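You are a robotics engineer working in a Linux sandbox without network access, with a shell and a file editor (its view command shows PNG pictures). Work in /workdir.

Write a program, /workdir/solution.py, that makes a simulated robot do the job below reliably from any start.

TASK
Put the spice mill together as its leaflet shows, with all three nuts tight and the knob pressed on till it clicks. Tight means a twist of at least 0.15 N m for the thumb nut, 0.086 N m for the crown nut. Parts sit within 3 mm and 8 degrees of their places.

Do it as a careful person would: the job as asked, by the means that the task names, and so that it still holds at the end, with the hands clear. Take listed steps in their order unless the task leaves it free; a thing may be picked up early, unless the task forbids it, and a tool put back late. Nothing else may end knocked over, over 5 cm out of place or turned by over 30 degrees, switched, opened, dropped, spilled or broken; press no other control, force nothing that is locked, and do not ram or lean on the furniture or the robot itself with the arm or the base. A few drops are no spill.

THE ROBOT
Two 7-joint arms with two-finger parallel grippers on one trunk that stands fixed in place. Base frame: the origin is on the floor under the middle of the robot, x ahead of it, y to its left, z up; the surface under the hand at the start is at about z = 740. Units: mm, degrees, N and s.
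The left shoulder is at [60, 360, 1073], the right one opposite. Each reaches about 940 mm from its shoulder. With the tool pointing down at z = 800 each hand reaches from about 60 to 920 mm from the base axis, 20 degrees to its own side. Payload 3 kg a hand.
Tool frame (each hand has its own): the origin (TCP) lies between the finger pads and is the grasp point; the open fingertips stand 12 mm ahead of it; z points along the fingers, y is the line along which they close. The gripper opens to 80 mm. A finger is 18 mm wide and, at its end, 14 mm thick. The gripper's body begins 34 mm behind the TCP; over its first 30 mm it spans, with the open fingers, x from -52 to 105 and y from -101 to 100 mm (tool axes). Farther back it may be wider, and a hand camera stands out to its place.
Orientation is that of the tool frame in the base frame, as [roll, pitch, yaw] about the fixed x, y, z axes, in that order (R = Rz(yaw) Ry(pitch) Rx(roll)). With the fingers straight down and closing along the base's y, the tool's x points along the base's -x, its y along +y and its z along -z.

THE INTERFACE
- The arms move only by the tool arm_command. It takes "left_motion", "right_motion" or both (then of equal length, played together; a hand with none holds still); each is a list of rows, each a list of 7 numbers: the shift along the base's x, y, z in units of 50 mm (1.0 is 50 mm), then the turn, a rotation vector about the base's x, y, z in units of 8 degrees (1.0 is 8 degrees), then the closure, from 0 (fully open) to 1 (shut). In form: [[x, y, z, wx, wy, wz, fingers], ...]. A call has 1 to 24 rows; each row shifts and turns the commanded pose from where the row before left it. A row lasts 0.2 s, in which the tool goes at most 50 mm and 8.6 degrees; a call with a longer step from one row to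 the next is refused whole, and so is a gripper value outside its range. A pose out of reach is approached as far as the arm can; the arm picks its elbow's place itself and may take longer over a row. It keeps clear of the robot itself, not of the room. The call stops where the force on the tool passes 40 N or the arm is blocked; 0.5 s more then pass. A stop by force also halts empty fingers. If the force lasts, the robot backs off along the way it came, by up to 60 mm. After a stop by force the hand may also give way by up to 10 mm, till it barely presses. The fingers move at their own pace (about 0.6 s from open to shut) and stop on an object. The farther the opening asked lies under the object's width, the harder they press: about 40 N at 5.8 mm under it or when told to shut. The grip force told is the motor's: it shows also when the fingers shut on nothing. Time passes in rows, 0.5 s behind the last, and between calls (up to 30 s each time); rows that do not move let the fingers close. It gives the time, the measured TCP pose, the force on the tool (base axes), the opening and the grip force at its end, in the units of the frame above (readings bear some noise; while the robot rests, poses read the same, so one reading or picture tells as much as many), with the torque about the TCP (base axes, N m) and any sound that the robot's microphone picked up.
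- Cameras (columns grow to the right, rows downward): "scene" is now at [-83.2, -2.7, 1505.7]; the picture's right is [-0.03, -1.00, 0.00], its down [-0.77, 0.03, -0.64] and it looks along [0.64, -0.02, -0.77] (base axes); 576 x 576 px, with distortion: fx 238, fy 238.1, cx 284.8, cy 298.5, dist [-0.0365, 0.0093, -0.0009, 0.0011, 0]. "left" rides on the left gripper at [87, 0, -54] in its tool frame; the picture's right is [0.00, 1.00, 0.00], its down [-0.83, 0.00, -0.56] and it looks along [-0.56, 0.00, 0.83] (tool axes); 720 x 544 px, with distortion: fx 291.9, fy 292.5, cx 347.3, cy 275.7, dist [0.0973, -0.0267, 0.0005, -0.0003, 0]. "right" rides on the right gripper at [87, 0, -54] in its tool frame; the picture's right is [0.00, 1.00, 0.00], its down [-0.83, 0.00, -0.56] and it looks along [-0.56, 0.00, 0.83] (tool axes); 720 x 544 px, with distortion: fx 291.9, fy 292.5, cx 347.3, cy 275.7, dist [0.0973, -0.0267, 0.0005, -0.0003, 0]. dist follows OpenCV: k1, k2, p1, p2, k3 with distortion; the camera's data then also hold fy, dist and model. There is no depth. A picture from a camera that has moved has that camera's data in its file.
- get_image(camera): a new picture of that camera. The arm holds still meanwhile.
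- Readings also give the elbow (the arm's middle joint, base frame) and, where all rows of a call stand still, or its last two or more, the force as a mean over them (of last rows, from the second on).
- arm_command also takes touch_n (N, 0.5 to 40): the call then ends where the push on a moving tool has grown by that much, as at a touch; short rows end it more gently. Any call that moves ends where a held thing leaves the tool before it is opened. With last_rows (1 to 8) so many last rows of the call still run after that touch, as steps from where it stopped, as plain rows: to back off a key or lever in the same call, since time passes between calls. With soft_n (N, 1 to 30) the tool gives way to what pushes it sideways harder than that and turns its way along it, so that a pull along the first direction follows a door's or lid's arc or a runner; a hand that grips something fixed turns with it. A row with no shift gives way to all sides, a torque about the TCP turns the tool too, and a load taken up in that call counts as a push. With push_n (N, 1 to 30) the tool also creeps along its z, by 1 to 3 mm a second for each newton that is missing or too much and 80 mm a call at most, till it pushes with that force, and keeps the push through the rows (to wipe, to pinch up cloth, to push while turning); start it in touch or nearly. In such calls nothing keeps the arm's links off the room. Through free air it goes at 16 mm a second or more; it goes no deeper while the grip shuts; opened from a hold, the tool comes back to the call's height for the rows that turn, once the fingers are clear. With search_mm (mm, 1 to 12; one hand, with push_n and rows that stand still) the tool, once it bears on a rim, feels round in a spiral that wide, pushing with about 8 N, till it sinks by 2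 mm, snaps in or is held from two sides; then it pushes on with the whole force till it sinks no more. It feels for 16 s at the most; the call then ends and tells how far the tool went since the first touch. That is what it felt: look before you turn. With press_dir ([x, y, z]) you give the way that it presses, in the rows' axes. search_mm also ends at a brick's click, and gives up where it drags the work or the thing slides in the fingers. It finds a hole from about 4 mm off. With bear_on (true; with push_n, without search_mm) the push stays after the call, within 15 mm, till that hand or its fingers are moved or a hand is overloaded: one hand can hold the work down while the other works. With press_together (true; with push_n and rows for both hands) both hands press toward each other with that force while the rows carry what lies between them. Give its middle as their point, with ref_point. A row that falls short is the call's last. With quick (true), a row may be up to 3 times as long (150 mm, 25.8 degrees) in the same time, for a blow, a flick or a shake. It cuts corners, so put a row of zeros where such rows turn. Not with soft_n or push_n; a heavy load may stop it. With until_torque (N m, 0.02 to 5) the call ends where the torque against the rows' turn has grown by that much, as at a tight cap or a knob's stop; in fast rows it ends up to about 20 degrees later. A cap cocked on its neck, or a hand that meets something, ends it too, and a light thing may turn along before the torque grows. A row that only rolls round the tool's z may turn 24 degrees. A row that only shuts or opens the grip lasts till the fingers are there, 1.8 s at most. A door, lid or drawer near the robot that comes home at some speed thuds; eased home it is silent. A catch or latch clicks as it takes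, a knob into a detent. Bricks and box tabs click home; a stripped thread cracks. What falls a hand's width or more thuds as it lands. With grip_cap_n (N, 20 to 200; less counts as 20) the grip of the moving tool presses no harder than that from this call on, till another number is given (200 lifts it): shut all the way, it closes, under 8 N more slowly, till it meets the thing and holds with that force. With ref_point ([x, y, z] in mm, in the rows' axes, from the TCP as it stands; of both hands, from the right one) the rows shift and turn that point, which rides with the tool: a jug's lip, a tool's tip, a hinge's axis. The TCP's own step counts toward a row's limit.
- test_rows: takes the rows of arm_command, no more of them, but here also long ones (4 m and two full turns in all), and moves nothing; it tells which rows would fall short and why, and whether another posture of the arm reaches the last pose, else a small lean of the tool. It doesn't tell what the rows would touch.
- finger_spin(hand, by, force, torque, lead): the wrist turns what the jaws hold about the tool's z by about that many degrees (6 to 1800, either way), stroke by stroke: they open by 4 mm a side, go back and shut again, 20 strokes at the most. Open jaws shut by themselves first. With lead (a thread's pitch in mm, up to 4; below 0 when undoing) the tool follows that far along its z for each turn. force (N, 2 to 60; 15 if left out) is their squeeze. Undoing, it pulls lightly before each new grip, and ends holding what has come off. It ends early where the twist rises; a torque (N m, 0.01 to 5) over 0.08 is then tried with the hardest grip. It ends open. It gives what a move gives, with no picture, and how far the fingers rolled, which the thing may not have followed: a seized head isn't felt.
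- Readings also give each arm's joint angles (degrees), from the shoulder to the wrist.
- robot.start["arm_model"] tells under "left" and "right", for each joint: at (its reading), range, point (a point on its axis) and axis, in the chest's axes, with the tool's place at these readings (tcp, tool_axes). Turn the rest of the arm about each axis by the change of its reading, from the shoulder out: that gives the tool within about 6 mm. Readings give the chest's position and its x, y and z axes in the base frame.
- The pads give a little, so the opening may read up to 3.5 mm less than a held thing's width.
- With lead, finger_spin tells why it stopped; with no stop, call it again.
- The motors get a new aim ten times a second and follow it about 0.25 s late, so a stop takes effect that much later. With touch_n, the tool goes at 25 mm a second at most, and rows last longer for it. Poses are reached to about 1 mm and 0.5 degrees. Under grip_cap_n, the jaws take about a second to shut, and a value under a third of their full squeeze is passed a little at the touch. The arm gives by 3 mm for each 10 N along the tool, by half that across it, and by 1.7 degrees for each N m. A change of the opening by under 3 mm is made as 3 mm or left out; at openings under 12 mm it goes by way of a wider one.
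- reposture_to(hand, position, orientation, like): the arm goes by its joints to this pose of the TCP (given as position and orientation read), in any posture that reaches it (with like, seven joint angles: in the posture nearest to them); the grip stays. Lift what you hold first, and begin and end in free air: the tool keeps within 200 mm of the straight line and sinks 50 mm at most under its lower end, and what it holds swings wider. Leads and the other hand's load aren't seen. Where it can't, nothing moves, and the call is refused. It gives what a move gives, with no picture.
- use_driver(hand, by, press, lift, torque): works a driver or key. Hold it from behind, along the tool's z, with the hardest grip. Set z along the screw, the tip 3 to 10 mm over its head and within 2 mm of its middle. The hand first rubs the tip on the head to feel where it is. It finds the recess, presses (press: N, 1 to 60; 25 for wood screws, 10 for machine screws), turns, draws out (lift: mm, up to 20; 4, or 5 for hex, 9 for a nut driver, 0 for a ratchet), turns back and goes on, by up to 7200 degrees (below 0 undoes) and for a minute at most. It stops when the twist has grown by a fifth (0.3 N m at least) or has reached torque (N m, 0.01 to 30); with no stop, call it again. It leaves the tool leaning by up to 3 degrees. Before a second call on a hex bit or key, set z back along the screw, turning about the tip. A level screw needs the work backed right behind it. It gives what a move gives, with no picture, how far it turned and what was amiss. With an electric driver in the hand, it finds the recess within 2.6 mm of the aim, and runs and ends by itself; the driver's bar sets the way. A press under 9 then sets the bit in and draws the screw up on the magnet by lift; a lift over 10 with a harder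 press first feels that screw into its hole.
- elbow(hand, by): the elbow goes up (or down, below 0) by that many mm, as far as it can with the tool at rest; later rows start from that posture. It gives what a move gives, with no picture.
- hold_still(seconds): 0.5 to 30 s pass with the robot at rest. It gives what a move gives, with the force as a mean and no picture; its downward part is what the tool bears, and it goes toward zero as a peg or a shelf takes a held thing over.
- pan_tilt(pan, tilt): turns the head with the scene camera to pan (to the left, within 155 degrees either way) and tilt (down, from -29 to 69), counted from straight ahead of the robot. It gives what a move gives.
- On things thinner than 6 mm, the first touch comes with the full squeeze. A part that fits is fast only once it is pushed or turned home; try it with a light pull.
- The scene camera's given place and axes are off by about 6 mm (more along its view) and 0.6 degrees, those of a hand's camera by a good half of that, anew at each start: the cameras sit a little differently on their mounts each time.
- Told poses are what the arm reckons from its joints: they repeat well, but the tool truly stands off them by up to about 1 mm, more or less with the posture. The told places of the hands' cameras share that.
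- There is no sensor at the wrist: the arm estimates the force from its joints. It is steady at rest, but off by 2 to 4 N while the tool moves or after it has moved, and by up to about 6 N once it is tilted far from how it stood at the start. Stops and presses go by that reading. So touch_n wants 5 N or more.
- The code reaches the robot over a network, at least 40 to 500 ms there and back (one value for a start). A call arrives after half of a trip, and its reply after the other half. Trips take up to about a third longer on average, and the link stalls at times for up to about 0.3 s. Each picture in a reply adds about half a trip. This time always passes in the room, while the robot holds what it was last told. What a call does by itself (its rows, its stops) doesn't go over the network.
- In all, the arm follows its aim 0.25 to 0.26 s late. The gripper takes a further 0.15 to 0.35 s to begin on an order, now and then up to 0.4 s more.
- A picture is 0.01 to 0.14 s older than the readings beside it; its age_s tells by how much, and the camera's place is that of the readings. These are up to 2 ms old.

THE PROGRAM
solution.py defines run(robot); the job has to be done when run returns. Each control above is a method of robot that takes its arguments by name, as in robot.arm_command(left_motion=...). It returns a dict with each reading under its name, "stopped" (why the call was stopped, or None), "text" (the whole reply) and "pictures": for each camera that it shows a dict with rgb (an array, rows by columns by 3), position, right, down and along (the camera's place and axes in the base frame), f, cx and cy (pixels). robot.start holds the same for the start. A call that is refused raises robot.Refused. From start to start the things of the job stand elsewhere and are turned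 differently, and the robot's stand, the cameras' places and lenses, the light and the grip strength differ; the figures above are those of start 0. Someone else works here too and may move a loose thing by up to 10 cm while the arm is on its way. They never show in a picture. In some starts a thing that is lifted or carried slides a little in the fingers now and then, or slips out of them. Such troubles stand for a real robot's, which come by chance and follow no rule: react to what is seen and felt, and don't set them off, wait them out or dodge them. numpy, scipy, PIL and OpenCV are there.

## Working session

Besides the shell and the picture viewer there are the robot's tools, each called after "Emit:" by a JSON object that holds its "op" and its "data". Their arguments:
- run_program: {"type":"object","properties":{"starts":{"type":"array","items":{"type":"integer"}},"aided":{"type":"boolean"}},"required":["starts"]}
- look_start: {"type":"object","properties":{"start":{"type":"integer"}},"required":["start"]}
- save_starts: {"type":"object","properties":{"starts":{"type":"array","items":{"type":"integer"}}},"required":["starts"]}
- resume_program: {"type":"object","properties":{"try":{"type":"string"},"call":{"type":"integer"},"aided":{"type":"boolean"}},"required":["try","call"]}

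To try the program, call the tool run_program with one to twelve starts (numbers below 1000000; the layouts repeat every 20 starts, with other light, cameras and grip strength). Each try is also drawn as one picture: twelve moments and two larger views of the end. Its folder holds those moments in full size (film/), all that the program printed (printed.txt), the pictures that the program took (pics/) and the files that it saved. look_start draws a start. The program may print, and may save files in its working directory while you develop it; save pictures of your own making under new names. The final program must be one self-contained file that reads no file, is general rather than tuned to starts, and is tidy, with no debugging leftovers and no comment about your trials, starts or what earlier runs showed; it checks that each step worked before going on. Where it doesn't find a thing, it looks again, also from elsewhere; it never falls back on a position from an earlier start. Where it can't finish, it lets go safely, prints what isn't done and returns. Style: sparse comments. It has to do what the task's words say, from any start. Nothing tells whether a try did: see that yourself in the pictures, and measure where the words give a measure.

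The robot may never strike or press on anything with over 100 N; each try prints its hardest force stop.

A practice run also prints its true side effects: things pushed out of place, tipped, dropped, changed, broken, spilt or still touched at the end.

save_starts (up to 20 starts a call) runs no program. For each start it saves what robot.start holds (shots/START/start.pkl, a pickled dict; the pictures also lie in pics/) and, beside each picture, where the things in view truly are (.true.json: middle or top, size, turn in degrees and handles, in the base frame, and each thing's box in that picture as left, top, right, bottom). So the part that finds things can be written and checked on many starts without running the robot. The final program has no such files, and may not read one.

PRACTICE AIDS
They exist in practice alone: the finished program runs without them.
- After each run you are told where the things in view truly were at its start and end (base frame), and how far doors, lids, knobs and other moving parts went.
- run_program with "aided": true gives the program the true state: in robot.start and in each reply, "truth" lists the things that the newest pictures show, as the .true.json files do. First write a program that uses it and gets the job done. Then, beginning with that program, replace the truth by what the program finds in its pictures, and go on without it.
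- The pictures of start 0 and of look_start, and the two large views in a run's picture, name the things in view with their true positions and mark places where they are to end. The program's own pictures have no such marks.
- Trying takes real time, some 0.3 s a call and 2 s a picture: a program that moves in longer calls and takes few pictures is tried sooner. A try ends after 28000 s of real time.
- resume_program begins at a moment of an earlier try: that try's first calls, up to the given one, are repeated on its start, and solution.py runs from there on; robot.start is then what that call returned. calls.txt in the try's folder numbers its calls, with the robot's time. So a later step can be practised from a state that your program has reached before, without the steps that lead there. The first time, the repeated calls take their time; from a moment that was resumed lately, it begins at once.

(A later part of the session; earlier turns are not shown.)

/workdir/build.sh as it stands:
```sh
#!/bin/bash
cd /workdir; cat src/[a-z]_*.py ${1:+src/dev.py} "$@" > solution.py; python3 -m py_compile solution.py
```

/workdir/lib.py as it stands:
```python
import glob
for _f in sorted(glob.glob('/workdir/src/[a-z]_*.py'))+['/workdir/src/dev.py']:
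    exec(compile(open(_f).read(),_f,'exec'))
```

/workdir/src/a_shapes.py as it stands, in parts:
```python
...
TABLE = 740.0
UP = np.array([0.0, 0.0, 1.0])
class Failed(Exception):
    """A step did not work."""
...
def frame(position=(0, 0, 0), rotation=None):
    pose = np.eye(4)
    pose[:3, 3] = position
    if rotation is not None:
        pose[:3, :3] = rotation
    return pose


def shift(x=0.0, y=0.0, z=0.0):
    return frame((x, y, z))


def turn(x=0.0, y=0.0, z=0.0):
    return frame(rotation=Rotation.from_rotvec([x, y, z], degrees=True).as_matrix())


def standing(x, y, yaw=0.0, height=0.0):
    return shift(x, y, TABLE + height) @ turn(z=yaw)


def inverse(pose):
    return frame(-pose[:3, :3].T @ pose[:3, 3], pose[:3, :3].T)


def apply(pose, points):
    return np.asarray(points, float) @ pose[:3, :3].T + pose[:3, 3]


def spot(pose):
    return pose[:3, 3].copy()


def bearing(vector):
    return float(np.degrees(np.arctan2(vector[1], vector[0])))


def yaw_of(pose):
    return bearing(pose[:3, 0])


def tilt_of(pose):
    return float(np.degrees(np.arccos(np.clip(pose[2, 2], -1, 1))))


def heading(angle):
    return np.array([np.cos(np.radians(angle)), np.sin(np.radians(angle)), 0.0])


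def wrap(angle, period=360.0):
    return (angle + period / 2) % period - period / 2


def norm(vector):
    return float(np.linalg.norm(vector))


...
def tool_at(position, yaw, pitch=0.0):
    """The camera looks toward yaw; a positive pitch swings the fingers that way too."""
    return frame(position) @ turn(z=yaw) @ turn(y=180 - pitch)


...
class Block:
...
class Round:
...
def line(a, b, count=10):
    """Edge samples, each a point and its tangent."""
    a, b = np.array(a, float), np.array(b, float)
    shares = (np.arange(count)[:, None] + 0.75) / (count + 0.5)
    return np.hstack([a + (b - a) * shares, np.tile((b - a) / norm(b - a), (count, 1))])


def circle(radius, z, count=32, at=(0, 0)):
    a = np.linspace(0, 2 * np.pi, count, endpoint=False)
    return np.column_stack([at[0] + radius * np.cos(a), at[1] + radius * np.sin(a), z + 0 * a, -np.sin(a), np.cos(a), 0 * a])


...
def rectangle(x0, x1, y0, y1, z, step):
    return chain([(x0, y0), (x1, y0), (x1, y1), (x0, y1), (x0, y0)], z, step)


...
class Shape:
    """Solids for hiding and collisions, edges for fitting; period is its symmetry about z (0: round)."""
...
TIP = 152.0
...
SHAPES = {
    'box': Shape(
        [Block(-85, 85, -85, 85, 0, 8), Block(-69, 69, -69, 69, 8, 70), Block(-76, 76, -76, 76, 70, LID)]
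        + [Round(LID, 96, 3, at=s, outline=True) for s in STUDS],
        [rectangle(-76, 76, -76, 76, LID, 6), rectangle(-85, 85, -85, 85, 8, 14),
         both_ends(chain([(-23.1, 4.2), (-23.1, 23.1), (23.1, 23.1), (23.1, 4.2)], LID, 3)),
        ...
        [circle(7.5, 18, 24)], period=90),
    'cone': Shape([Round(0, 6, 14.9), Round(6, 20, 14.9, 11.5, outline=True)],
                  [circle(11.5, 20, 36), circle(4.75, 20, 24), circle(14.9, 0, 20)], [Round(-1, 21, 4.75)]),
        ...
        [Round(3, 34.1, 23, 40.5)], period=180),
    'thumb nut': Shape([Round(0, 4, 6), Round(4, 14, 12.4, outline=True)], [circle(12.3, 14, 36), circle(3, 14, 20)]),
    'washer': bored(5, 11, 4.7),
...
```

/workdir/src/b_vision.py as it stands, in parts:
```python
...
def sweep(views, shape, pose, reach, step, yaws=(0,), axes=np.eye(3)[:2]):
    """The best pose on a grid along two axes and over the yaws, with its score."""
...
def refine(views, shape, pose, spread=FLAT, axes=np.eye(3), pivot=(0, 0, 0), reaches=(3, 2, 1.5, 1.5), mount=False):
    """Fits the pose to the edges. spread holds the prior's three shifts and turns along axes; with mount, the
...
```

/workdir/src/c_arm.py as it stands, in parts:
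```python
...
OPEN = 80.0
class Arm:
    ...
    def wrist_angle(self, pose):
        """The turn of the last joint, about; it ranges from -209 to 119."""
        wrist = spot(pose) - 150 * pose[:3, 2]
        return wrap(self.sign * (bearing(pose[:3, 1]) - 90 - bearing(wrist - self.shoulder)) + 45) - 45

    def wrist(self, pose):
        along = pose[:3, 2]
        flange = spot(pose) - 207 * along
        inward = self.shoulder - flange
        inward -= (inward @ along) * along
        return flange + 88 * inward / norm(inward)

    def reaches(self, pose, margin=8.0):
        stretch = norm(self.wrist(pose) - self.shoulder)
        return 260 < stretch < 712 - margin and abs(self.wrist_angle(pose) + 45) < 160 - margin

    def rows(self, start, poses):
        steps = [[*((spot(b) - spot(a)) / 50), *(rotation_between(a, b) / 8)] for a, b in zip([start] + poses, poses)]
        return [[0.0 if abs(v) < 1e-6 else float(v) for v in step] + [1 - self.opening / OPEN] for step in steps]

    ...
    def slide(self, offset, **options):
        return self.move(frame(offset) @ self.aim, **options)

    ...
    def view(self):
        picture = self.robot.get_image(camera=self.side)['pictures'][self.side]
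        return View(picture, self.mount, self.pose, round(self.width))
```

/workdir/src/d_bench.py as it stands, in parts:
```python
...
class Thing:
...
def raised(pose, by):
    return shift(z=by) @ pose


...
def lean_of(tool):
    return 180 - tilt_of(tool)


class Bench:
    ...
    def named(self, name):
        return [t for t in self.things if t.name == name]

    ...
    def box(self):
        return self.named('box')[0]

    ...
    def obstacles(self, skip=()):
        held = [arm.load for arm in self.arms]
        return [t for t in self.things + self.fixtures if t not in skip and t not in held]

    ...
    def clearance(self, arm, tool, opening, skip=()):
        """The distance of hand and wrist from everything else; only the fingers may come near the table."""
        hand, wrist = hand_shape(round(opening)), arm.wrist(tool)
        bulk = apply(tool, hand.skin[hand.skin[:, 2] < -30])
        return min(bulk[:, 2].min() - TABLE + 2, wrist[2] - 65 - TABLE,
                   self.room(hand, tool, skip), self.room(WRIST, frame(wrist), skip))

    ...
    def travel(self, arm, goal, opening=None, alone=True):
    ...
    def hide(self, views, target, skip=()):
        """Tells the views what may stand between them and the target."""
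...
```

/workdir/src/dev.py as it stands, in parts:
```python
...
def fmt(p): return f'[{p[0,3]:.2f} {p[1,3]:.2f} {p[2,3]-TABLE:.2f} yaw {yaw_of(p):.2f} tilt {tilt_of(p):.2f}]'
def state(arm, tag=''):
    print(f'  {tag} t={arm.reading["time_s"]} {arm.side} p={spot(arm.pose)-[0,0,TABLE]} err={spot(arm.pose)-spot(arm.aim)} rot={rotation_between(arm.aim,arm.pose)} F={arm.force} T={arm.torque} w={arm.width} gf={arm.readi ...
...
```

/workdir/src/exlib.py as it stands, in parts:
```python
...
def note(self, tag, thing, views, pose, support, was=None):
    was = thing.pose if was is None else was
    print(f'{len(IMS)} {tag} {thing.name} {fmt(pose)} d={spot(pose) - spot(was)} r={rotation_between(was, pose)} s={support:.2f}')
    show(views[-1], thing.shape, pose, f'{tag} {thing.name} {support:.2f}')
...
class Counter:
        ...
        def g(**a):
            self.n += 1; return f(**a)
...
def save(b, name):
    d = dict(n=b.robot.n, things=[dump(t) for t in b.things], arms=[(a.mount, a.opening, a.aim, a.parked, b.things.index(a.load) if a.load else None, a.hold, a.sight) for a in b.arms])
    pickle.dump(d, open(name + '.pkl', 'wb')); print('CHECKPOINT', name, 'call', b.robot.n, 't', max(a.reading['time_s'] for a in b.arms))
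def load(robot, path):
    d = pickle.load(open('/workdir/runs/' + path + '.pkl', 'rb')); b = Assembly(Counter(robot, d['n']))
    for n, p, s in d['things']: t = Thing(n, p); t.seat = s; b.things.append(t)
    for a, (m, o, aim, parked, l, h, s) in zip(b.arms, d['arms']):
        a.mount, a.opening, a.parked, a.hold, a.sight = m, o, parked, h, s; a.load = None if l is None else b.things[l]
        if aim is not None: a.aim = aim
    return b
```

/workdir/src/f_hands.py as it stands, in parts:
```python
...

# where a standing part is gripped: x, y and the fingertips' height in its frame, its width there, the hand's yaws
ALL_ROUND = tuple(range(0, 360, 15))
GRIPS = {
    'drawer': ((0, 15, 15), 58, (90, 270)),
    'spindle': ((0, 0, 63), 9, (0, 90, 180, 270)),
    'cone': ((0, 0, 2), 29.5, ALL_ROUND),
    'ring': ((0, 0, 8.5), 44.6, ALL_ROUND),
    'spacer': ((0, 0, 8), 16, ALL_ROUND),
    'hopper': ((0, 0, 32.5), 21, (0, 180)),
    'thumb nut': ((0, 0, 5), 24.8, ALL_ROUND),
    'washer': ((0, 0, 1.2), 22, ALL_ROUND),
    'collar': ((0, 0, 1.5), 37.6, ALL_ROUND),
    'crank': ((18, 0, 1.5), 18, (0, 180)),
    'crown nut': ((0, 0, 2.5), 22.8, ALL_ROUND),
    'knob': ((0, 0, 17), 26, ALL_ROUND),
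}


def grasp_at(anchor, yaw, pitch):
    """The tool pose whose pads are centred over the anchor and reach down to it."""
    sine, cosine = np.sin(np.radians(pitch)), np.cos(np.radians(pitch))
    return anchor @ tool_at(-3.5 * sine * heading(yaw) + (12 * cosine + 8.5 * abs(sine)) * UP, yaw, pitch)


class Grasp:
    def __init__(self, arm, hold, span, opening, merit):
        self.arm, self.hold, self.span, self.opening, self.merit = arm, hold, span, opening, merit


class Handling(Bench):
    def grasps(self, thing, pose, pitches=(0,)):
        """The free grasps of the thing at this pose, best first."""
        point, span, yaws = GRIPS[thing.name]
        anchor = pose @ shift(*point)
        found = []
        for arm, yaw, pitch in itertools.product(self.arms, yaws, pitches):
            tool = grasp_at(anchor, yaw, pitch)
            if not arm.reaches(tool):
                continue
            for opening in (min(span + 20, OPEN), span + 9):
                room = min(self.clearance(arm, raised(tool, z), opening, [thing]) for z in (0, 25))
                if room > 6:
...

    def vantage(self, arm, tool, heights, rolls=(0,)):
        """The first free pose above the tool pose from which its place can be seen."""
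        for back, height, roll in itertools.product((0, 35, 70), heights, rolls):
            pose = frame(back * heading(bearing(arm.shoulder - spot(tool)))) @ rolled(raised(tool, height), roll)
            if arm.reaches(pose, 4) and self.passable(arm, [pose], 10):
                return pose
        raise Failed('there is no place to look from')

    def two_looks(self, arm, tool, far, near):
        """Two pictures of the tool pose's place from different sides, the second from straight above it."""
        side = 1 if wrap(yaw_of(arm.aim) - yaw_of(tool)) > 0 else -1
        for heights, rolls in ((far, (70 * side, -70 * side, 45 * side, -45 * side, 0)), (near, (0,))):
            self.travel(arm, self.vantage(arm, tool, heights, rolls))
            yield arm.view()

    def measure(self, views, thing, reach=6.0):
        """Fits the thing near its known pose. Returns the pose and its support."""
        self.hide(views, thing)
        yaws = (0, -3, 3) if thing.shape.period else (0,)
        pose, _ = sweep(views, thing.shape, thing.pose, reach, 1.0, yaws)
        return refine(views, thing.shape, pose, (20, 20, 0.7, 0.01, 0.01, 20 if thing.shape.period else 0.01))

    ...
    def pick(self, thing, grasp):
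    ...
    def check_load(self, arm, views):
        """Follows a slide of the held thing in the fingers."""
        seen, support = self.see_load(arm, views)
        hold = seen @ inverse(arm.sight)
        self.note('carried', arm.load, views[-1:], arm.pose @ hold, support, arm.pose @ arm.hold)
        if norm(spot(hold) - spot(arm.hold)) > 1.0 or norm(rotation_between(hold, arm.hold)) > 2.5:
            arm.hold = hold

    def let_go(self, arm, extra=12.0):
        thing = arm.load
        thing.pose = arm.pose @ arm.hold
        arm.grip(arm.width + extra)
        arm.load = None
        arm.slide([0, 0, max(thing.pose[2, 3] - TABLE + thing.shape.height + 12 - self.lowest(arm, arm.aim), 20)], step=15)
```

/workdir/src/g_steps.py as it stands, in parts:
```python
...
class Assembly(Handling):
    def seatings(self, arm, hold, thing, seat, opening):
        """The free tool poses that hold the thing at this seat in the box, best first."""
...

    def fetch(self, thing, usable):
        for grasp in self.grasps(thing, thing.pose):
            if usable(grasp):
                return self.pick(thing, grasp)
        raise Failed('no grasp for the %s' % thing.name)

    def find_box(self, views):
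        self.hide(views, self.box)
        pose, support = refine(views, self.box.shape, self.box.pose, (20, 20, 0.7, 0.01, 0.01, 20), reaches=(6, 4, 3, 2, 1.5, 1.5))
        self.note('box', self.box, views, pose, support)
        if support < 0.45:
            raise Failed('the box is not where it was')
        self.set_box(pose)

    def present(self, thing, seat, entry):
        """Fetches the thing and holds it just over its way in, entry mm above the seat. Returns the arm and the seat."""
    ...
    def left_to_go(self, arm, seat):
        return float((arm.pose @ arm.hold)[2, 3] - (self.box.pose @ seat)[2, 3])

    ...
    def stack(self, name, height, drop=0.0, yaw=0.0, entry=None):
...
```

Emit:
{"op": "resume_program", "data": {"try": "014_start1", "call": 262}}

```text
start 1: the program ran to its end; ended at 531 s after 77 calls; force stops 0; side effects: none; picture: runs/017_start1/film.png
truly, at the start (base frame, mm): spice mill box middle [659.0, 31.0, 788.0], turned -90.0 degrees; mill drawer middle [722.0, -292.0, 760.0], turned 179.0 degrees; mill spindle middle [516.0, 177.0, 798.0], turned -80.0 degrees; cone burr middle [418.0, 260.0, 750.0], turned -86.0 degrees; ring burr middle [688.0, 185.0, 748.0], turned -155.0 degrees; brass spacer middle [472.0, -27.0, 750.0], turned -97.0 degrees; mill hopper middle [698.0, 337.0, 761.0], turned -98.0 degrees; nylon washer middle [744.0, -98.0, 742.0], turned 147.0 degrees; copper collar middle [427.0, -102.0, 744.0], turned -162.0 degrees; mill crank middle [559.0, -123.0, 750.0], turned -176.0 degrees; thumb nut middle [538.0, -68.0, 747.0], turned 145.0 degrees; thumb nut middle [686.0, -113.0, 747.0], turned 161.0 degrees; crown nut middle [643.0, -163.0, 749.0], turned 8.0 degrees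; crank knob middle [623.0, -283.0, 753.0], turned 119.0 degrees; spindle block middle [516.0, 177.0, 751.0], turned -80.0 degrees; spice mill leaflet middle [909.0, 40.0, 873.0], turned -90.0 degrees
truly, at the end (base frame, mm): spice mill box middle [658.0, 30.0, 788.0], turned -90.0 degrees; mill drawer middle [624.0, 31.0, 770.0], turned -90.0 degrees; mill spindle middle [658.0, 30.0, 840.0], turned -82.0 degrees; cone burr middle [658.0, 30.0, 817.0], turned -84.0 degrees; ring burr middle [658.0, 29.0, 818.0], turned -90.0 degrees; brass spacer middle [658.0, 30.0, 837.0], turned -129.0 degrees; mill hopper middle [658.0, 31.0, 839.0], turned -90.0 degrees; nylon washer middle [744.0, -98.0, 742.0], turned 147.0 degrees; copper collar middle [427.0, -102.0, 744.0], turned -162.0 degrees; mill crank middle [559.0, -123.0, 750.0], turned -176.0 degrees; thumb nut middle [600.0, -28.0, 829.0], turned 149.0 degrees; thumb nut middle [686.0, -113.0, 747.0], turned 161.0 degrees; crown nut middle [643.0, -163.0, 749.0], turned 8.0 degrees; crank knob middle [623.0, -283.0, 753.0], turned 119.0 degrees; spindle block middle [516.0, 177.0, 751.0], turned -80.0 degrees; spice mill leaflet middle [909.0, 40.0, 873.0], turned -90.0 degrees
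4.1 [-1.8   1.6   0.68] [ 0.4  -0.5   0.26] [-1.68  1.   -2.94] [ 2.8 -5.3 -3.2] -0.09 -0.01 22.8 17.3  []
14 yaw -49.7 z 83.8 [-1.9   1.8   1.16] [ 0.2  -0.5   1.34] [-1.84  1.2  -3.05] [ 3.  -3.1 -0.3] -0.09 -0.04 22.8 18.0  []
15 yaw -50.0 z 83.6 [-2.    2.    0.44] [ 0.4  -0.5   0.32] [-1.92  1.4  -3.58] [ 5.3 -3.8 -1.2] 0.01 -0.08 22.8 17.3  []
16 yaw -50.0 z 83.3 [-2.1   2.    1.02] [ 0.1 -0.3  0.9] [-2.08  1.6  -3.71] [ 2.6 -4.1  0. ] -0.15 -0.05 22.8 16.9  []
17 yaw -50.0 z 83.0 [-2.7  2.5  0.8] [-0.1  -0.3   0.67] [-2.12  1.72 -4.07] [ 5.9 -2.6 -2.9] -0.09 -0.14 22.8 17.7  []
18 yaw -50.4 z 82.7 [-2.9   2.5   0.87] [-0.7  -0.2   0.85] [-2.08  1.84 -4.34] [ 1.9 -2.3 -1.7] -0.07 -0.02 22.8 17.6  []
19 yaw -49.5 z 82.4 [-3.    2.2   0.25] [-0.8  -0.2  -0.07] [-1.8   1.92 -4.69] [-0.4 -6.8 -1. ] -0.14 0.01 22.8 15.8  []
CHECKPOINT near call 307 t 476.7
20 yaw -50.4 z 82.2 [-3.1   2.5   1.03] [-0.3  -0.1   1.01] [-1.48  2.   -4.66] [-2.2 -6.9  0.3] -0.09 -0.13 22.8 17.3  []
21 yaw -50.1 z 81.9 [-2.7   2.7   0.11] [-0.1  -0.2   0.39] [-1.36  2.04 -5.07] [-0.8 -3.7 -0.6] -0.08 -0.19 22.8 18.1  []
22 yaw -50.1 z 81.6 [-2.7   2.6   0.89] [ 0.2  -0.3   0.66] [-1.32  2.12 -5.22] [ 2.7 -6.4 -1.3] -0.03 0.03 22.8 17.3  []
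23 yaw -49.3 z 81.3 [-2.6   3.1   1.06] [ 0.7  -0.3   0.84] [-1.4   2.24 -5.49] [ 0.1 -4.2 -1.7] 0.03 0.04 22.8 18.5  []
24 yaw 36.0 z 81.3 [-2.7   3.2   0.74] [-2.    2.9   0.88] [-2.    2.9   0.88] [-1.6 -2.3 -1.8] -0.19 0.11 23.6 14.6 stopped in row 3 (right hand): the torque grew by the amount []
  regrip t=508.2 right p=[597.3 -26.1 100.1] err=[-1.5  -0.24 -0.05] rot=[-0.13  0.39 -0.59] F=[-2.4 -0.5 -0.2] T=[ 0.15  0.05 -0.19] w=23.5 gf=17.1 stop=None []
    46.6 -0.15 23.1 []
    43.4 -0.03 23.0 []
    40.8 0.1 22.8 []
    38.1 0.25 22.8 []
    34.9 0.17 23.0 []
  regrip t=515.6 right p=[598.4 -26.5  99.2] err=[-1.32  0.   -0.84] rot=[-0.19 -0.12 -0.48] F=[-1.6 -0.3  0.2] T=[-0.06  0.3  -0.03] w=23.6 gf=30.0 stop=None []
    46.6 -0.11 23.3 []
    43.3 -0.16 23.0 []
    40.6 -0.12 22.6 []
    37.9 0.37 22.6 []
    35.1 0.29 22.6 []
  regrip t=523.5 right p=[599.3 -26.9 100.2] err=[-0.9   0.16 -0.05] rot=[-0.11  0.09 -0.88] F=[-5.  -1.7 -0.9] T=[ 0.28 -0.2  -0.09] w=23.6 gf=29.8 stop=None []
    46.4 -0.02 23.5 []
    43.6 -0.07 23.1 []
    40.2 -0.21 22.8 []
    37.7 0.04 22.6 []
    35.2 0.28 22.6 []
0 nut thumb nut [599.36 -27.05 81.19 yaw -89.71 tilt 0.00] d=[-0.55  0.06  0.46] r=[ 0. -0.  0.] s=0.58
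CHECKPOINT spun call 339 t 531.4
```

```bash
cd /workdir; head -26 runs/017_start1/printed.txt
```

```text
0 yaw -50.2 z 87.7 [-0.2  -0.1   0.07] [-0.8   1.2   0.05] [ 0.2  -0.68  0.05] [-5.4  0.4 -0.9] -0.11 -0.12 22.8 16.1  []
1 yaw -49.7 z 87.4 [ 0.1  -0.7   0.55] [-2.    0.9   0.23] [ 0.52 -1.16  0.03] [-6.2  4.8  1. ] -0.19 -0.17 22.8 17.5  []
2 yaw -49.8 z 87.2 [ 0.4  -1.5   0.53] [-1.5  0.6  0.3] [ 1.32 -1.52 -0.06] [-5.   0.4 -1.3] -0.13 -0.07 22.8 17.9  []
3 yaw -50.0 z 86.9 [ 0.9 -1.3  0.2] [-0.3  -0.7   0.18] [ 1.92 -1.76 -0.19] [-5.8  0.3 -2.5] -0.09 -0.11 22.8 18.1  []
4 yaw -50.4 z 86.6 [ 1.9  -0.7   0.88] [ 1.8  -0.9   0.76] [ 2.04 -1.48 -0.26] [ 0.2 -0.8 -1.7] -0.02 -0.02 22.8 16.7  []
5 yaw -50.1 z 86.3 [ 1.7  -0.7   0.76] [ 1.3  -0.7   0.64] [ 1.32 -1.12 -0.57] [-0.2 -0.3 -0.3] -0.07 -0.19 22.8 17.5  []
6 yaw -49.8 z 86.1 [ 1.7  -0.1   0.54] [ 2.   -0.8   0.32] [ 0.8  -0.84 -0.82] [ 2.7 -0.7 -1.8] -0.07 -0.08 22.8 18.3  []
7 yaw -50.2 z 85.8 [1.1  0.   0.92] [ 2.   -0.6   0.79] [ 0.   -0.52 -0.95] [ 3.3  0.2 -0.6] 0.02 -0.14 22.8 17.4  []
8 yaw -49.9 z 85.5 [0.2  0.4  0.89] [ 1.4  -1.    1.07] [-0.8  -0.28 -1.27] [ 3.8 -1.4 -0.8] -0.14 -0.05 22.8 15.7  []
9 yaw -50.2 z 85.2 [-0.4   1.1   1.37] [ 1.   -0.7   1.45] [-1.36  0.12 -1.7 ] [ 7.2 -1.3 -1.9] -0.1 -0.13 22.8 18.0  []
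10 yaw -50.0 z 84.9 [-1.    1.4   1.05] [ 0.7  -0.5   0.73] [-1.76  0.4  -2.29] [ 7.7  0.  -0.6] -0.06 0.01 22.8 17.5  []
11 yaw -50.3 z 84.7 [-1.8   1.1   0.53] [-0.6  -0.4   0.71] [-2.04  0.6  -2.58] [ 4.2 -0.7  0.1] -0.04 -0.07 22.8 17.1  []
12 yaw -49.8 z 84.4 [-1.7   1.5   0.21] [-0.3  -0.6   0.18] [-1.8   0.76 -2.86] [ 4.4 -2.6 -1.3] -0.1 -0.07 22.8 17.4  []
13 yaw -50.5 z 84.1 [-1.8   1.6   0.68] [ 0.4  -0.5   0.26] [-1.68  1.   -2.94] [ 2.8 -5.3 -3.2] -0.09 -0.01 22.8 17.3  []
14 yaw -49.7 z 83.8 [-1.9   1.8   1.16] [ 0.2  -0.5   1.34] [-1.84  1.2  -3.05] [ 3.  -3.1 -0.3] -0.09 -0.04 22.8 18.0  []
15 yaw -50.0 z 83.6 [-2.    2.    0.44] [ 0.4  -0.5   0.32] [-1.92  1.4  -3.58] [ 5.3 -3.8 -1.2] 0.01 -0.08 22.8 17.3  []
16 yaw -50.0 z 83.3 [-2.1   2.    1.02] [ 0.1 -0.3  0.9] [-2.08  1.6  -3.71] [ 2.6 -4.1  0. ] -0.15 -0.05 22.8 16.9  []
17 yaw -50.0 z 83.0 [-2.7  2.5  0.8] [-0.1  -0.3   0.67] [-2.12  1.72 -4.07] [ 5.9 -2.6 -2.9] -0.09 -0.14 22.8 17.7  []
18 yaw -50.4 z 82.7 [-2.9   2.5   0.87] [-0.7  -0.2   0.85] [-2.08  1.84 -4.34] [ 1.9 -2.3 -1.7] -0.07 -0.02 22.8 17.6  []
19 yaw -49.5 z 82.4 [-3.    2.2   0.25] [-0.8  -0.2  -0.07] [-1.8   1.92 -4.69] [-0.4 -6.8 -1. ] -0.14 0.01 22.8 15.8  []
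CHECKPOINT near call 307 t 476.7
20 yaw -50.4 z 82.2 [-3.1   2.5   1.03] [-0.3  -0.1   1.01] [-1.48  2.   -4.66] [-2.2 -6.9  0.3] -0.09 -0.13 22.8 17.3  []
21 yaw -50.1 z 81.9 [-2.7   2.7   0.11] [-0.1  -0.2   0.39] [-1.36  2.04 -5.07] [-0.8 -3.7 -0.6] -0.08 -0.19 22.8 18.1  []
22 yaw -50.1 z 81.6 [-2.7   2.6   0.89] [ 0.2  -0.3   0.66] [-1.32  2.12 -5.22] [ 2.7 -6.4 -1.3] -0.03 0.03 22.8 17.3  []
23 yaw -49.3 z 81.3 [-2.6   3.1   1.06] [ 0.7  -0.3   0.84] [-1.4   2.24 -5.49] [ 0.1 -4.2 -1.7] 0.03 0.04 22.8 18.5  []
24 yaw 36.0 z 81.3 [-2.7   3.2   0.74] [-2.    2.9   0.88] [-2.    2.9   0.88] [-1.6 -2.3 -1.8] -0.19 0.11 23.6 14.6 stopped in row 3 (right hand): the torque grew by the amount []
```

```bash
cd /workdir
python3 - <<'E'
p='src/a_shapes.py'; s=open(p).read()
s=s.replace("""[circle(12.3, 14, 36), circle(3, 14, 20)]""","""[circle(12.1, 14, 36), circle(2.8, 14, 20)]""").replace("Round(4, 14, 12.4, outline=True)","Round(4, 14, 12.2, outline=True)")
s=s.replace("""    'cone': Shape(""","""    'square': Shape(
        [Block(-3.2, 3.2, -3.2, 3.2, 85, 92), Round(92, 103, 2.9, outline=True)],
        [rectangle(-3.2, 3.2, -3.2, 3.2, 92, 0.8)]
        + [line((x, y, 85.5), (x, y, 92), 7) for x in (-3.2, 3.2) for y in (-3.2, 3.2)], period=90),
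    'cone': Shape(""")
open(p,'w').write(s)
p='src/f_hands.py'; s=open(p).read()
s=s.replace("((0, 0, 5), 24.8,","((0, 0, 5), 24,")
open(p,'w').write(s)
E
cat > src/ex8.py <<'E'
def run(robot):
    b = load(robot, '017_start1/spun'); t0 = time.time()
    b.stack('washer', 120.5); save(b, 'washer'); print(time.time() - t0)
    b.stack('collar', 125.5); save(b, 'collar'); print(time.time() - t0)
    arm = b.arms[1]; sp = b.named('spindle')[0]
    views = list(b.two_looks(arm, tool_at(spot(b.box.pose) + 160 * UP, 10), (10,), (10,)))
    b.find_box(views); b.hide(views, sp); sq = Thing('square', sp.pose)
    for y in range(-42, 46, 6): print(y, [round(sweep([v], sq.shape, sp.pose, 1.5, .5, (y,))[1], 2) for v in views])
    pose, sc = sweep(views, sq.shape, sp.pose, 1.5, .5, range(-45, 45, 3)); pose, s = refine(views, sq.shape, pose, (1, 1, .5, .01, .01, 5), reaches=(2, 1.5, 1.5))
    for v in views: b.note('square', sq, [v], pose, s)
    yaw = wrap(yaw_of(pose) - yaw_of(b.box.pose), 90); print('yaw', yaw)
    b.stack('crank', 133.5, yaw=yaw); save(b, 'crank'); print(time.time() - t0)
    nut = b.named('crown nut')[0]; crank = b.named('crank')[0]
    seat = shift(z=141.5)
    arm, seat = b.present(nut, seat, TIP - 141.5)
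    arm.slide([0, 0, -14], touch_n=6); state(arm, 'touch %.1f' % b.left_to_go(arm, seat))
    save(b, 'crown'); print(time.time() - t0)
E
./build.sh src/exlib.py src/ex8.py
```

```text
(no output)
```

Emit:
{"op": "resume_program", "data": {"try": "017_start1", "call": 339}}

```text
start 1: the program crashed; ended at 615 s after 63 calls; force stops 0; side effects: none; picture: runs/018_start1/film.png
truly, at the start (base frame, mm): spice mill box middle [659.0, 31.0, 788.0], turned -90.0 degrees; mill drawer middle [722.0, -292.0, 760.0], turned 179.0 degrees; mill spindle middle [516.0, 177.0, 798.0], turned -80.0 degrees; cone burr middle [418.0, 260.0, 750.0], turned -86.0 degrees; ring burr middle [688.0, 185.0, 748.0], turned -155.0 degrees; brass spacer middle [472.0, -27.0, 750.0], turned -97.0 degrees; mill hopper middle [698.0, 337.0, 761.0], turned -98.0 degrees; nylon washer middle [744.0, -98.0, 742.0], turned 147.0 degrees; copper collar middle [427.0, -102.0, 744.0], turned -162.0 degrees; mill crank middle [559.0, -123.0, 750.0], turned -176.0 degrees; thumb nut middle [538.0, -68.0, 747.0], turned 145.0 degrees; thumb nut middle [686.0, -113.0, 747.0], turned 161.0 degrees; crown nut middle [643.0, -163.0, 749.0], turned 8.0 degrees; crank knob middle [623.0, -283.0, 753.0], turned 119.0 degrees; spindle block middle [516.0, 177.0, 751.0], turned -80.0 degrees; spice mill leaflet middle [909.0, 40.0, 873.0], turned -90.0 degrees
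truly, at the end (base frame, mm): spice mill box middle [658.0, 30.0, 788.0], turned -90.0 degrees; mill drawer middle [624.0, 31.0, 770.0], turned -90.0 degrees; mill spindle middle [658.0, 30.0, 840.0], turned -76.0 degrees; cone burr middle [658.0, 30.0, 817.0], turned -78.0 degrees; ring burr middle [658.0, 29.0, 818.0], turned -90.0 degrees; brass spacer middle [658.0, 30.0, 837.0], turned -124.0 degrees; mill hopper middle [658.0, 31.0, 839.0], turned -90.0 degrees; copper collar middle [658.0, 29.0, 869.0], turned 165.0 degrees; mill crank middle [559.0, -123.0, 750.0], turned -176.0 degrees; thumb nut middle [600.0, -28.0, 829.0], turned 149.0 degrees; thumb nut middle [686.0, -113.0, 747.0], turned 161.0 degrees; crown nut middle [643.0, -163.0, 749.0], turned 8.0 degrees; crank knob middle [623.0, -283.0, 753.0], turned 119.0 degrees; spice mill leaflet middle [909.0, 40.0, 873.0], turned -90.0 degrees; spindle block middle [516.0, 177.0, 751.0], turned -80.0 degrees
1] d=[ 0.66  0.41 -0.32] r=[ 0.12 -0.27 -0.  ] s=0.91
  sink 16.0 t=597.7 right p=[658.   31.1 154.6] err=[0. 0. 0.] rot=[0. 0. 0.] F=[-0.7 -0.5  1.2] T=[ 0.08 -0.08 -0.03] w=37.1 gf=29.6 stop=stopped in row 1 (right hand): the force on the tool changed by as much as was asked; the commanded pose now lies on the row's line, as far along as the tool got []
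  search 0.3 t=604.7 right p=[656.6  28.8 138.9] err=[0. 0. 0.] rot=[0. 0. 0.] F=[-1.7  1.5 -1.1] T=[ 0.11 -0.14  0.01] w=37.1 gf=29.6 stop=stopped in row 3 (right hand): it sank and bears again, or is held from two sides; the commanded pose is now the measured one ['the right tool went since the first touch: [-0.8, -1.4, -0.1]']
  sink 0.3 t=605.6 right p=[656.6  28.8 138.9] err=[0.   0.   1.34] rot=[0. 0. 0.] F=[-2.3  0.6  0.6] T=[ 0.1  -0.12  0.  ] w=37.1 gf=29.9 stop=None []
9 seated collar [657.26 29.81 124.55 yaw 164.56 tilt 0.00] d=[ 0.03 -0.18 -0.05] r=[ 0. -0. -0.] s=0.77
CHECKPOINT collar call 398 t 609.3
114.30975031852722
10 box box [657.36 29.64 -0.87 yaw -90.32 tilt 0.00] d=[ 0.13 -0.35  0.03] r=[0.   0.   0.12] s=0.81
-42 [0.24, 0.25]
-36 [0.25, 0.24]
-30 [0.24, 0.24]
-24 [0.22, 0.24]
-18 [0.23, 0.26]
-12 [0.27, 0.31]
-6 [0.31, 0.37]
0 [0.37, 0.43]
6 [0.4, 0.47]
12 [0.42, 0.49]
18 [0.4, 0.5]
24 [0.37, 0.46]
30 [0.32, 0.4]
36 [0.29, 0.32]
42 [0.26, 0.27]
11 square square [657.32 29.98 47.88 yaw -76.13 tilt 0.00] d=[-0.05  0.34  0.75] r=[-0.   -0.   14.19] s=0.86
12 square square [657.32 29.98 47.88 yaw -76.13 tilt 0.00] d=[-0.05  0.34  0.75] r=[-0.   -0.   14.19] s=0.86
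yaw 14.189879384508103
Traceback (most recent call last):
  File "solution.py", line 954, in run
    b.stack('crank', 133.5, yaw=yaw); save(b, 'crank'); print(time.time() - t0)
    ~~~~~~~^^^^^^^^^^^^^^^^^^^^^^^^^
  File "solution.py", line 875, in stack
    arm, release = self.present(thing, release, TIP - height - drop if entry is None else entry)
                   ~~~~~~~~~~~~^^^^^^^^^^^^^^^^^^^^^^^^^^^^^^^^^^^^^^^^^^^^^^^^^^^^^^^^^^^^^^^^^
  File "solution.py", line 838, in present
    arm = self.fetch(thing, lambda g: self.seatings(g.arm, g.hold, thing, seat, g.span + 10))
  File "solution.py", line 826, in fetch
    raise Failed('no grasp for the %s' % thing.name)
<run_path>.Failed: no grasp for the crank
```

```bash
cd /workdir; head -30 runs/018_start1/printed.txt
```

```text
0 found washer [742.93 -97.54 -0.12 yaw 147.00 tilt 0.00] d=[-1.07  0.46 -0.12] r=[-0.  0. -0.] s=0.75
1 held washer [742.62 -96.27 -0.79 yaw 147.00 tilt 0.96] d=[-0.8   0.51 -0.67] r=[-0.51 -0.81 -0.  ] s=0.86
2 box box [657.22 29.75 -0.72 yaw -90.43 tilt 0.00] d=[-0.7  -1.74 -0.05] r=[-0.   -0.   -0.72] s=0.87
3 carried washer [657.27 30.79 183.33 yaw 30.10 tilt 0.68] d=[-0.94 -0.11  0.65] r=[-0.44  0.83 -0.  ] s=0.68
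  sink 0.6 t=564.1 right p=[657.8  29.5 132.6] err=[0. 0. 0.] rot=[0. 0. 0.] F=[-1.4 -0.7  0.7] T=[ 0.16 -0.16  0.05] w=20.9 gf=30.0 stop=stopped in row 1 (right hand): the force on the tool changed by as much as was asked; the commanded pose now lies on the row's line, as far along as the tool got []
4 seated washer [657.31 29.72 120.52 yaw 29.57 tilt 0.00] d=[ 0.08 -0.03  0.74] r=[-0.  0. -0.] s=0.50
CHECKPOINT washer call 369 t 568.1
43.74637579917908
5 found collar [425.41 -102.05 0.04 yaw -162.00 tilt 0.00] d=[-1.59 -0.05  0.04] r=[-0. -0. -0.] s=0.88
6 held collar [425.62 -101.76 0.06 yaw -162.00 tilt 0.61] d=[-0.    0.4   0.02] r=[-0.52  0.32 -0.  ] s=0.87
7 box box [657.23 29.99 -0.90 yaw -90.44 tilt 0.00] d=[ 0.01  0.24 -0.18] r=[-0.   -0.   -0.01] s=0.74
8 carried collar [657.66 30.91 182.32 yaw 164.90 tilt 0.71] d=[ 0.66  0.41 -0.32] r=[ 0.12 -0.27 -0.  ] s=0.91
  sink 16.0 t=597.7 right p=[658.   31.1 154.6] err=[0. 0. 0.] rot=[0. 0. 0.] F=[-0.7 -0.5  1.2] T=[ 0.08 -0.08 -0.03] w=37.1 gf=29.6 stop=stopped in row 1 (right hand): the force on the tool changed by as much as was asked; the commanded pose now lies on the row's line, as far along as the tool got []
  search 0.3 t=604.7 right p=[656.6  28.8 138.9] err=[0. 0. 0.] rot=[0. 0. 0.] F=[-1.7  1.5 -1.1] T=[ 0.11 -0.14  0.01] w=37.1 gf=29.6 stop=stopped in row 3 (right hand): it sank and bears again, or is held from two sides; the commanded pose is now the measured one ['the right tool went since the first touch: [-0.8, -1.4, -0.1]']
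  sink 0.3 t=605.6 right p=[656.6  28.8 138.9] err=[0.   0.   1.34] rot=[0. 0. 0.] F=[-2.3  0.6  0.6] T=[ 0.1  -0.12  0.  ] w=37.1 gf=29.9 stop=None []
9 seated collar [657.26 29.81 124.55 yaw 164.56 tilt 0.00] d=[ 0.03 -0.18 -0.05] r=[ 0. -0. -0.] s=0.77
CHECKPOINT collar call 398 t 609.3
114.30975031852722
10 box box [657.36 29.64 -0.87 yaw -90.32 tilt 0.00] d=[ 0.13 -0.35  0.03] r=[0.   0.   0.12] s=0.81
-42 [0.24, 0.25]
-36 [0.25, 0.24]
-30 [0.24, 0.24]
-24 [0.22, 0.24]
-18 [0.23, 0.26]
-12 [0.27, 0.31]
-6 [0.31, 0.37]
0 [0.37, 0.43]
6 [0.4, 0.47]
12 [0.42, 0.49]
18 [0.4, 0.5]
```

View /workdir/runs/018_start1/sheet.png

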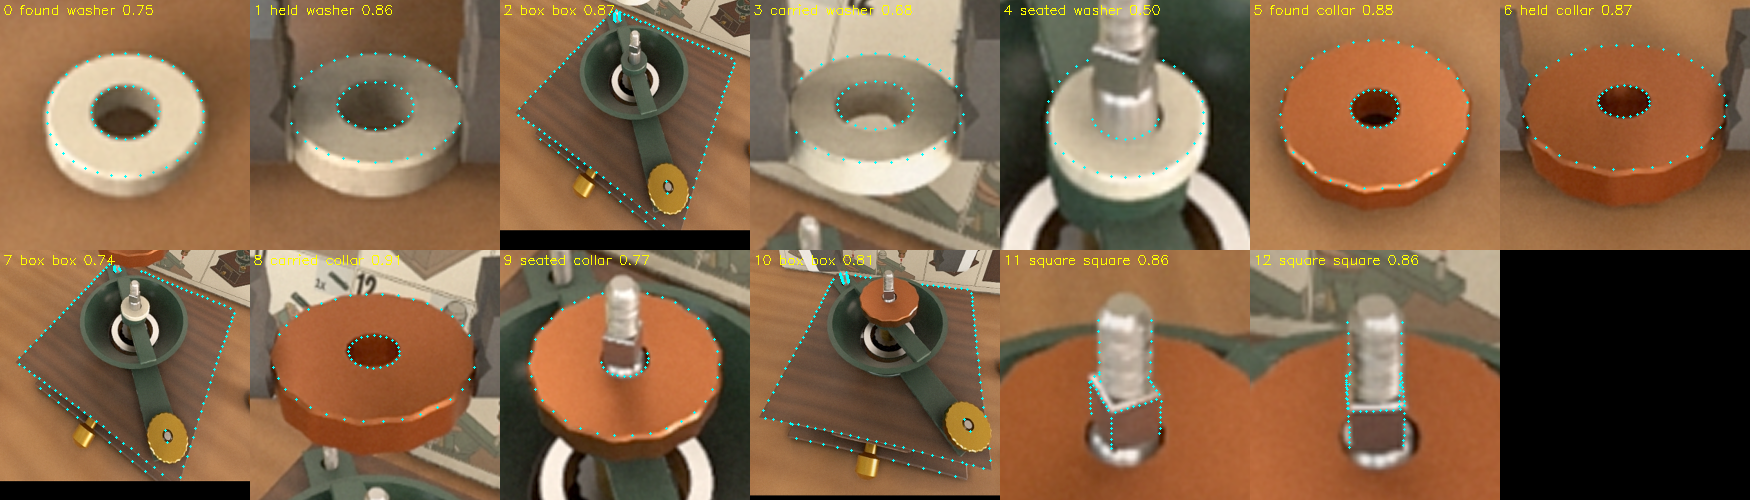

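```bash
cd /workdir
python3 - <<'E'
p='src/f_hands.py'; s=open(p).read()
a=s.index("# where a standing"); b=s.index("    def vantage")
s=s[:a]+'''ALL_ROUND = tuple(range(0, 360, 15))
ALONG, ACROSS = (0, 180), (90, 270)
PITCHES = (0, 15, -15, 24, -30, -42)

# a standing part's grips: x, y and the fingertips' height in its frame, its width there, the hand's yaws;
# the first is the one that it is fitted with
GRIPS = {
    'drawer': [((0, 15, 15), 58, ACROSS), ((0, 50, 22), 58, ACROSS), ((0, 85, 22), 58, ACROSS),
               ((0, -2, 29), 12, ALONG), ((0, 98, 20), 4, ALONG)],
    'spindle': [((0, 0, 63), 9, ALONG + ACROSS), ((0, 0, 63), 9, ALL_ROUND)],
    'cone': [((0, 0, 2), 29.5, ALL_ROUND)],
    'ring': [((0, 0, 8.5), 44.6, ALL_ROUND)],
    'spacer': [((0, 0, 8), 15.5, ALL_ROUND)],
    'hopper': [((0, 0, 32.5), 21, ALONG), ((0, 0, 37), 21, ALL_ROUND)],
    'thumb nut': [((0, 0, 6.5), 24, ALL_ROUND)],
    'washer': [((0, 0, 1.2), 22, ALL_ROUND)],
    'collar': [((0, 0, 1.5), 37.6, ALL_ROUND)],
    'crank': [((18, 0, 1.5), 18, ALONG), ((36, 0, 1.5), 18, ALONG), ((55, 0, 1.5), 18, ALONG), ((72, 0, 9), 6, ACROSS)],
    'crown nut': [((0, 0, 3), 22.8, ALL_ROUND)],
    'knob': [((0, 0, 17), 26, ALL_ROUND)],
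}
# a part on its side: the height of its axis, where along the axis it is gripped, the fingertips' height
LYING = {'knob': (13, 27, 6)}


def lies(pose):
    return 45 < tilt_of(pose) < 135


def lying(name, x, y, yaw):
    """On its side, with its middle at x, y and its bottom toward yaw."""
    return standing(x, y, yaw, LYING[name][0]) @ turn(y=-90) @ shift(z=-SHAPES[name].height / 2)


def grasp_at(anchor, yaw, pitch):
    """The tool pose whose pads are centred over the anchor and reach down to it."""
    sine, cosine = np.sin(np.radians(pitch)), np.cos(np.radians(pitch))
    return anchor @ tool_at(-3.5 * sine * heading(yaw) + (12 * cosine + 8.5 * abs(sine)) * UP, yaw, pitch)


class Grasp:
    def __init__(self, arm, hold, span, opening, merit):
        self.arm, self.hold, self.span, self.opening, self.merit = arm, hold, span, opening, merit


class Handling(Bench):
    def grasps(self, thing, pose, pitches=(0,), any_grip=True):
        """The free grasps of the thing at this pose, best first."""
        if lies(pose):
            radius, station, tips = LYING[thing.name]
            grips = [(standing(*apply(pose, (0, 0, station))[:2], bearing(-pose[:3, 2]), tips), 2 * radius, ALONG)]
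        else:
            grips = [(pose @ shift(*point), span, yaws) for point, span, yaws in GRIPS[thing.name][:9 if any_grip else 1]]
        found = []
        for rank, (anchor, span, yaws) in enumerate(grips):
            for arm, yaw, pitch in itertools.product(self.arms, yaws, pitches):
                tool = grasp_at(anchor, yaw, pitch)
                if not arm.reaches(tool):
                    continue
                for opening in (min(span + 20, OPEN), span + 9):
                    room = self.clearance(arm, tool, opening, [thing])
                    if room > 2.5:
                        room = min(room, *(self.clearance(arm, raised(tool, z), opening, [thing]) for z in (25, 55)))
                    if room > 6 or room < -6:
                        break
                if room > 2.5:
                    merit = min(room, 14) - rank - abs(pitch) / 6 - arm.strain(tool)
                    found.append(Grasp(arm, inverse(tool) @ pose, span, opening, merit))
        return sorted(found, key=lambda grasp: -grasp.merit)

'''+s[b:]
s+='''
    def put_down(self, arm, pose):
        tool = pose @ inverse(arm.hold)
        self.travel(arm, raised(tool, 45))
        self.check_load(arm, [arm.view()])
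        arm.slide([0, 0, pose[2, 3] - (arm.pose @ arm.hold)[2, 3] - 0.5], touch_n=6)
        if (arm.pose @ arm.hold)[2, 3] > pose[2, 3] + 4:
            raise Failed('something is in the way of the %s' % arm.load.name)
        thing = arm.load
        self.let_go(arm)
        thing.pose = shift(z=pose[2, 3] - thing.pose[2, 3]) @ thing.pose

    def resting_places(self, thing, upright, reserved):
        """Poses on free spots of the table, the handiest first."""
        spots = np.array([(x, y, TABLE) for x in range(340, 761, 20) for y in range(-400, 401, 20)], float)
        middle = (thing.shape.low + thing.shape.high) / 2 * [1, 1, 0]
        size = max(np.linalg.norm((thing.shape.skin - middle)[:, :2], axis=1).max(), thing.shape.height / 2)
        spare = np.full(len(spots), 45.0)
        for other in self.obstacles([thing]) + reserved:
            distance = np.min([other.shape.distance(apply(inverse(other.pose), spots + z * UP)) for z in (3, 20)], axis=0)
            spare = np.minimum(spare, distance - size - (30 if other.shape.height > 60 else 0))
        cost = np.linalg.norm(spots - spot(thing.pose), axis=1) / 20 + np.linalg.norm(spots[:, :2] - (470, 0), axis=1) / 10 - spare
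        chosen = []
        for index in np.argsort(cost):
            if spare[index] > 14 and all(norm(spots[index] - other) > 55 for other in chosen):
                chosen.append(spots[index])
                for yaw in range(0, 360, 30):
                    if upright:
                        yield standing(*spots[index, :2], yaw) @ frame(-middle)
                    else:
                        yield lying(thing.name, *spots[index, :2], yaw)

    def find_move(self, thing, grasps, upright, reserved, wanted):
        """A grasp and a resting place that it can bring the thing to."""
        for _, places in itertools.groupby(self.resting_places(thing, upright, reserved), lambda p: tuple(
                apply(p, (thing.shape.low + thing.shape.high) / 2).round(-1))):
            moves = [(g.merit - g.arm.strain(p @ inverse(g.hold)), g, p) for p in places for g in grasps
                     if g.arm.reaches(p @ inverse(g.hold), 25)]
            refused = []
            for _, grasp, pose in sorted(moves, key=lambda move: -move[0])[:40]:
                tool = pose @ inverse(grasp.hold)
                if id(pose) in refused or len(refused) > (6 if thing.shape.period or not upright else 0):
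                    continue
                if self.clearance(grasp.arm, tool, grasp.span + 14, [thing]) > 4:
                    if wanted(pose):
                        return grasp, pose
                    refused.append(id(pose))
        return None

    def set_aside(self, thing, wanted=None, reserved=()):
        """Takes the thing, by any grasp, to a free place; a lying one is stood up if that can be done from there."""
        wanted = wanted or (lambda pose: self.grasps(thing, pose, any_grip=False))
        reserved = list(reserved)
        move = None
        if lies(thing.pose):
            move = self.find_move(thing, self.tipping(thing, thing.pose), True, reserved, wanted)
            wanted = lambda pose: self.tipping(thing, pose)
        for pitches in (PITCHES[:1], PITCHES[1:3], PITCHES[3:]):
            move = move or self.find_move(thing, self.grasps(thing, thing.pose, pitches)[:12], not lies(thing.pose), reserved, wanted)
        if not move:
            raise Failed('the %s cannot be taken from where it is' % thing.name)
        self.put_down(self.pick(thing, move[0]), move[1])

    def tipping(self, thing, pose):
        """The grasps that can stand a lying thing up: the fingers slant toward its bottom."""
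        return [grasp for grasp in self.grasps(thing, pose, (30,)) if grasp.hold[2, 2] < 0]
'''
s=s.replace("""        return refine(views, thing.shape, pose, (20, 20, 0.7, 0.01, 0.01, 20 if thing.shape.period else 0.01))""",
"""        return refine(views, thing.shape, pose, (20, 20, 0.7, 0.01, 0.01, 20 if len(yaws) > 1 else 0.01))""")
s=s.replace("yaws = (0, -3, 3) if thing.shape.period else (0,)","yaws = range(-12, 13, 4) if thing.shape.period or lies(thing.pose) else (0,)")
open(p,'w').write(s)
p='src/c_arm.py'; s=open(p).read()
s=s.replace("    def rows(self","""    def strain(self, pose):
        \"\"\"How awkward the pose is: a twisted wrist, a stretched arm, fingers that point back at the robot.\"\"\"
        backward = max(-pose[:3, 2] @ heading(bearing(spot(pose) - self.shoulder)), 0)
        return abs(self.wrist_angle(pose) + 30) / 40 + norm(self.wrist(pose) - self.shoulder) / 150 + 12 * backward

    def rows(self""")
open(p,'w').write(s)
p='src/g_steps.py'; s=open(p).read()
a=s.index("    def fetch"); b=s.index("    def find_box")
s=s[:a]+'''    def fetch(self, thing, usable, reserved=()):
        """Picks the thing in a usable grasp, by way of another place if need be."""
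        def best(pose):
            return None if lies(pose) else next(filter(usable, self.grasps(thing, pose, any_grip=False)), None)

        for _ in range(4):
            grasp = best(thing.pose)
            if grasp:
                return self.pick(thing, grasp)
            self.set_aside(thing, best, reserved)
        raise Failed('there is no way to take the %s' % thing.name)

'''+s[b:]
open(p,'w').write(s)
E
cat > t2.py <<'E'
from lib import *
exec(open('src/exlib.py').read())
class R:
    start=pickle.load(open('shots/1/start.pkl','rb')); Refused=Exception
b=load(R,'018_start1/collar')
def fake_pick(t,g):
    tool=t.pose@inverse(g.hold); print('pick',g.arm.side,spot(tool),'lean',round(lean_of(tool)),'wa',round(g.arm.wrist_angle(tool)),g.opening); g.arm.load=t; g.arm.hold=g.hold; return g.arm
def fake_put(arm,p):
    tool=p@inverse(arm.hold); print('put',fmt(p),spot(tool),'lean',round(lean_of(tool)),'wa',round(arm.wrist_angle(tool)),tool[:3,2],b.clearance(arm,tool,40)); arm.load.pose=p; arm.load=None
b.pick=fake_pick; b.put_down=fake_put
for n,seat in (('crank',shift(z=133.5)@turn(z=14)),('knob',shift(72,0,142))):
    t0=time.time(); t=b.named(n)[0]
    a=b.fetch(t,lambda g:b.seatings(g.arm,g.hold,t,seat,g.span+10)); a.load=None; print(time.time()-t0)
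E
python3 t2.py
```

```text
pick right [ 540.05 -124.33  753.5 ] lean 0 wa 22 38
put [458.00 31.18 0.00 yaw -120.00 tilt 0.00] [430.5  -16.45 753.5 ] lean 0 wa -17 [ 0.  0. -1.] 30.0
pick right [449.    15.59 753.5 ] lean 0 wa -16 38
0.26705241203308105
pick right [ 628.7  -293.28  760.64] lean 30 wa -119 46
put [480.00 -80.00 0.00 yaw 180.00 tilt 0.00] [472.36 -80.   768.75] lean 60 wa -135 [ 0.87 -0.   -0.5 ] 6.3506535994247315
pick right [480. -80. 769.] lean 0 wa -26 46
1.105942964553833
```

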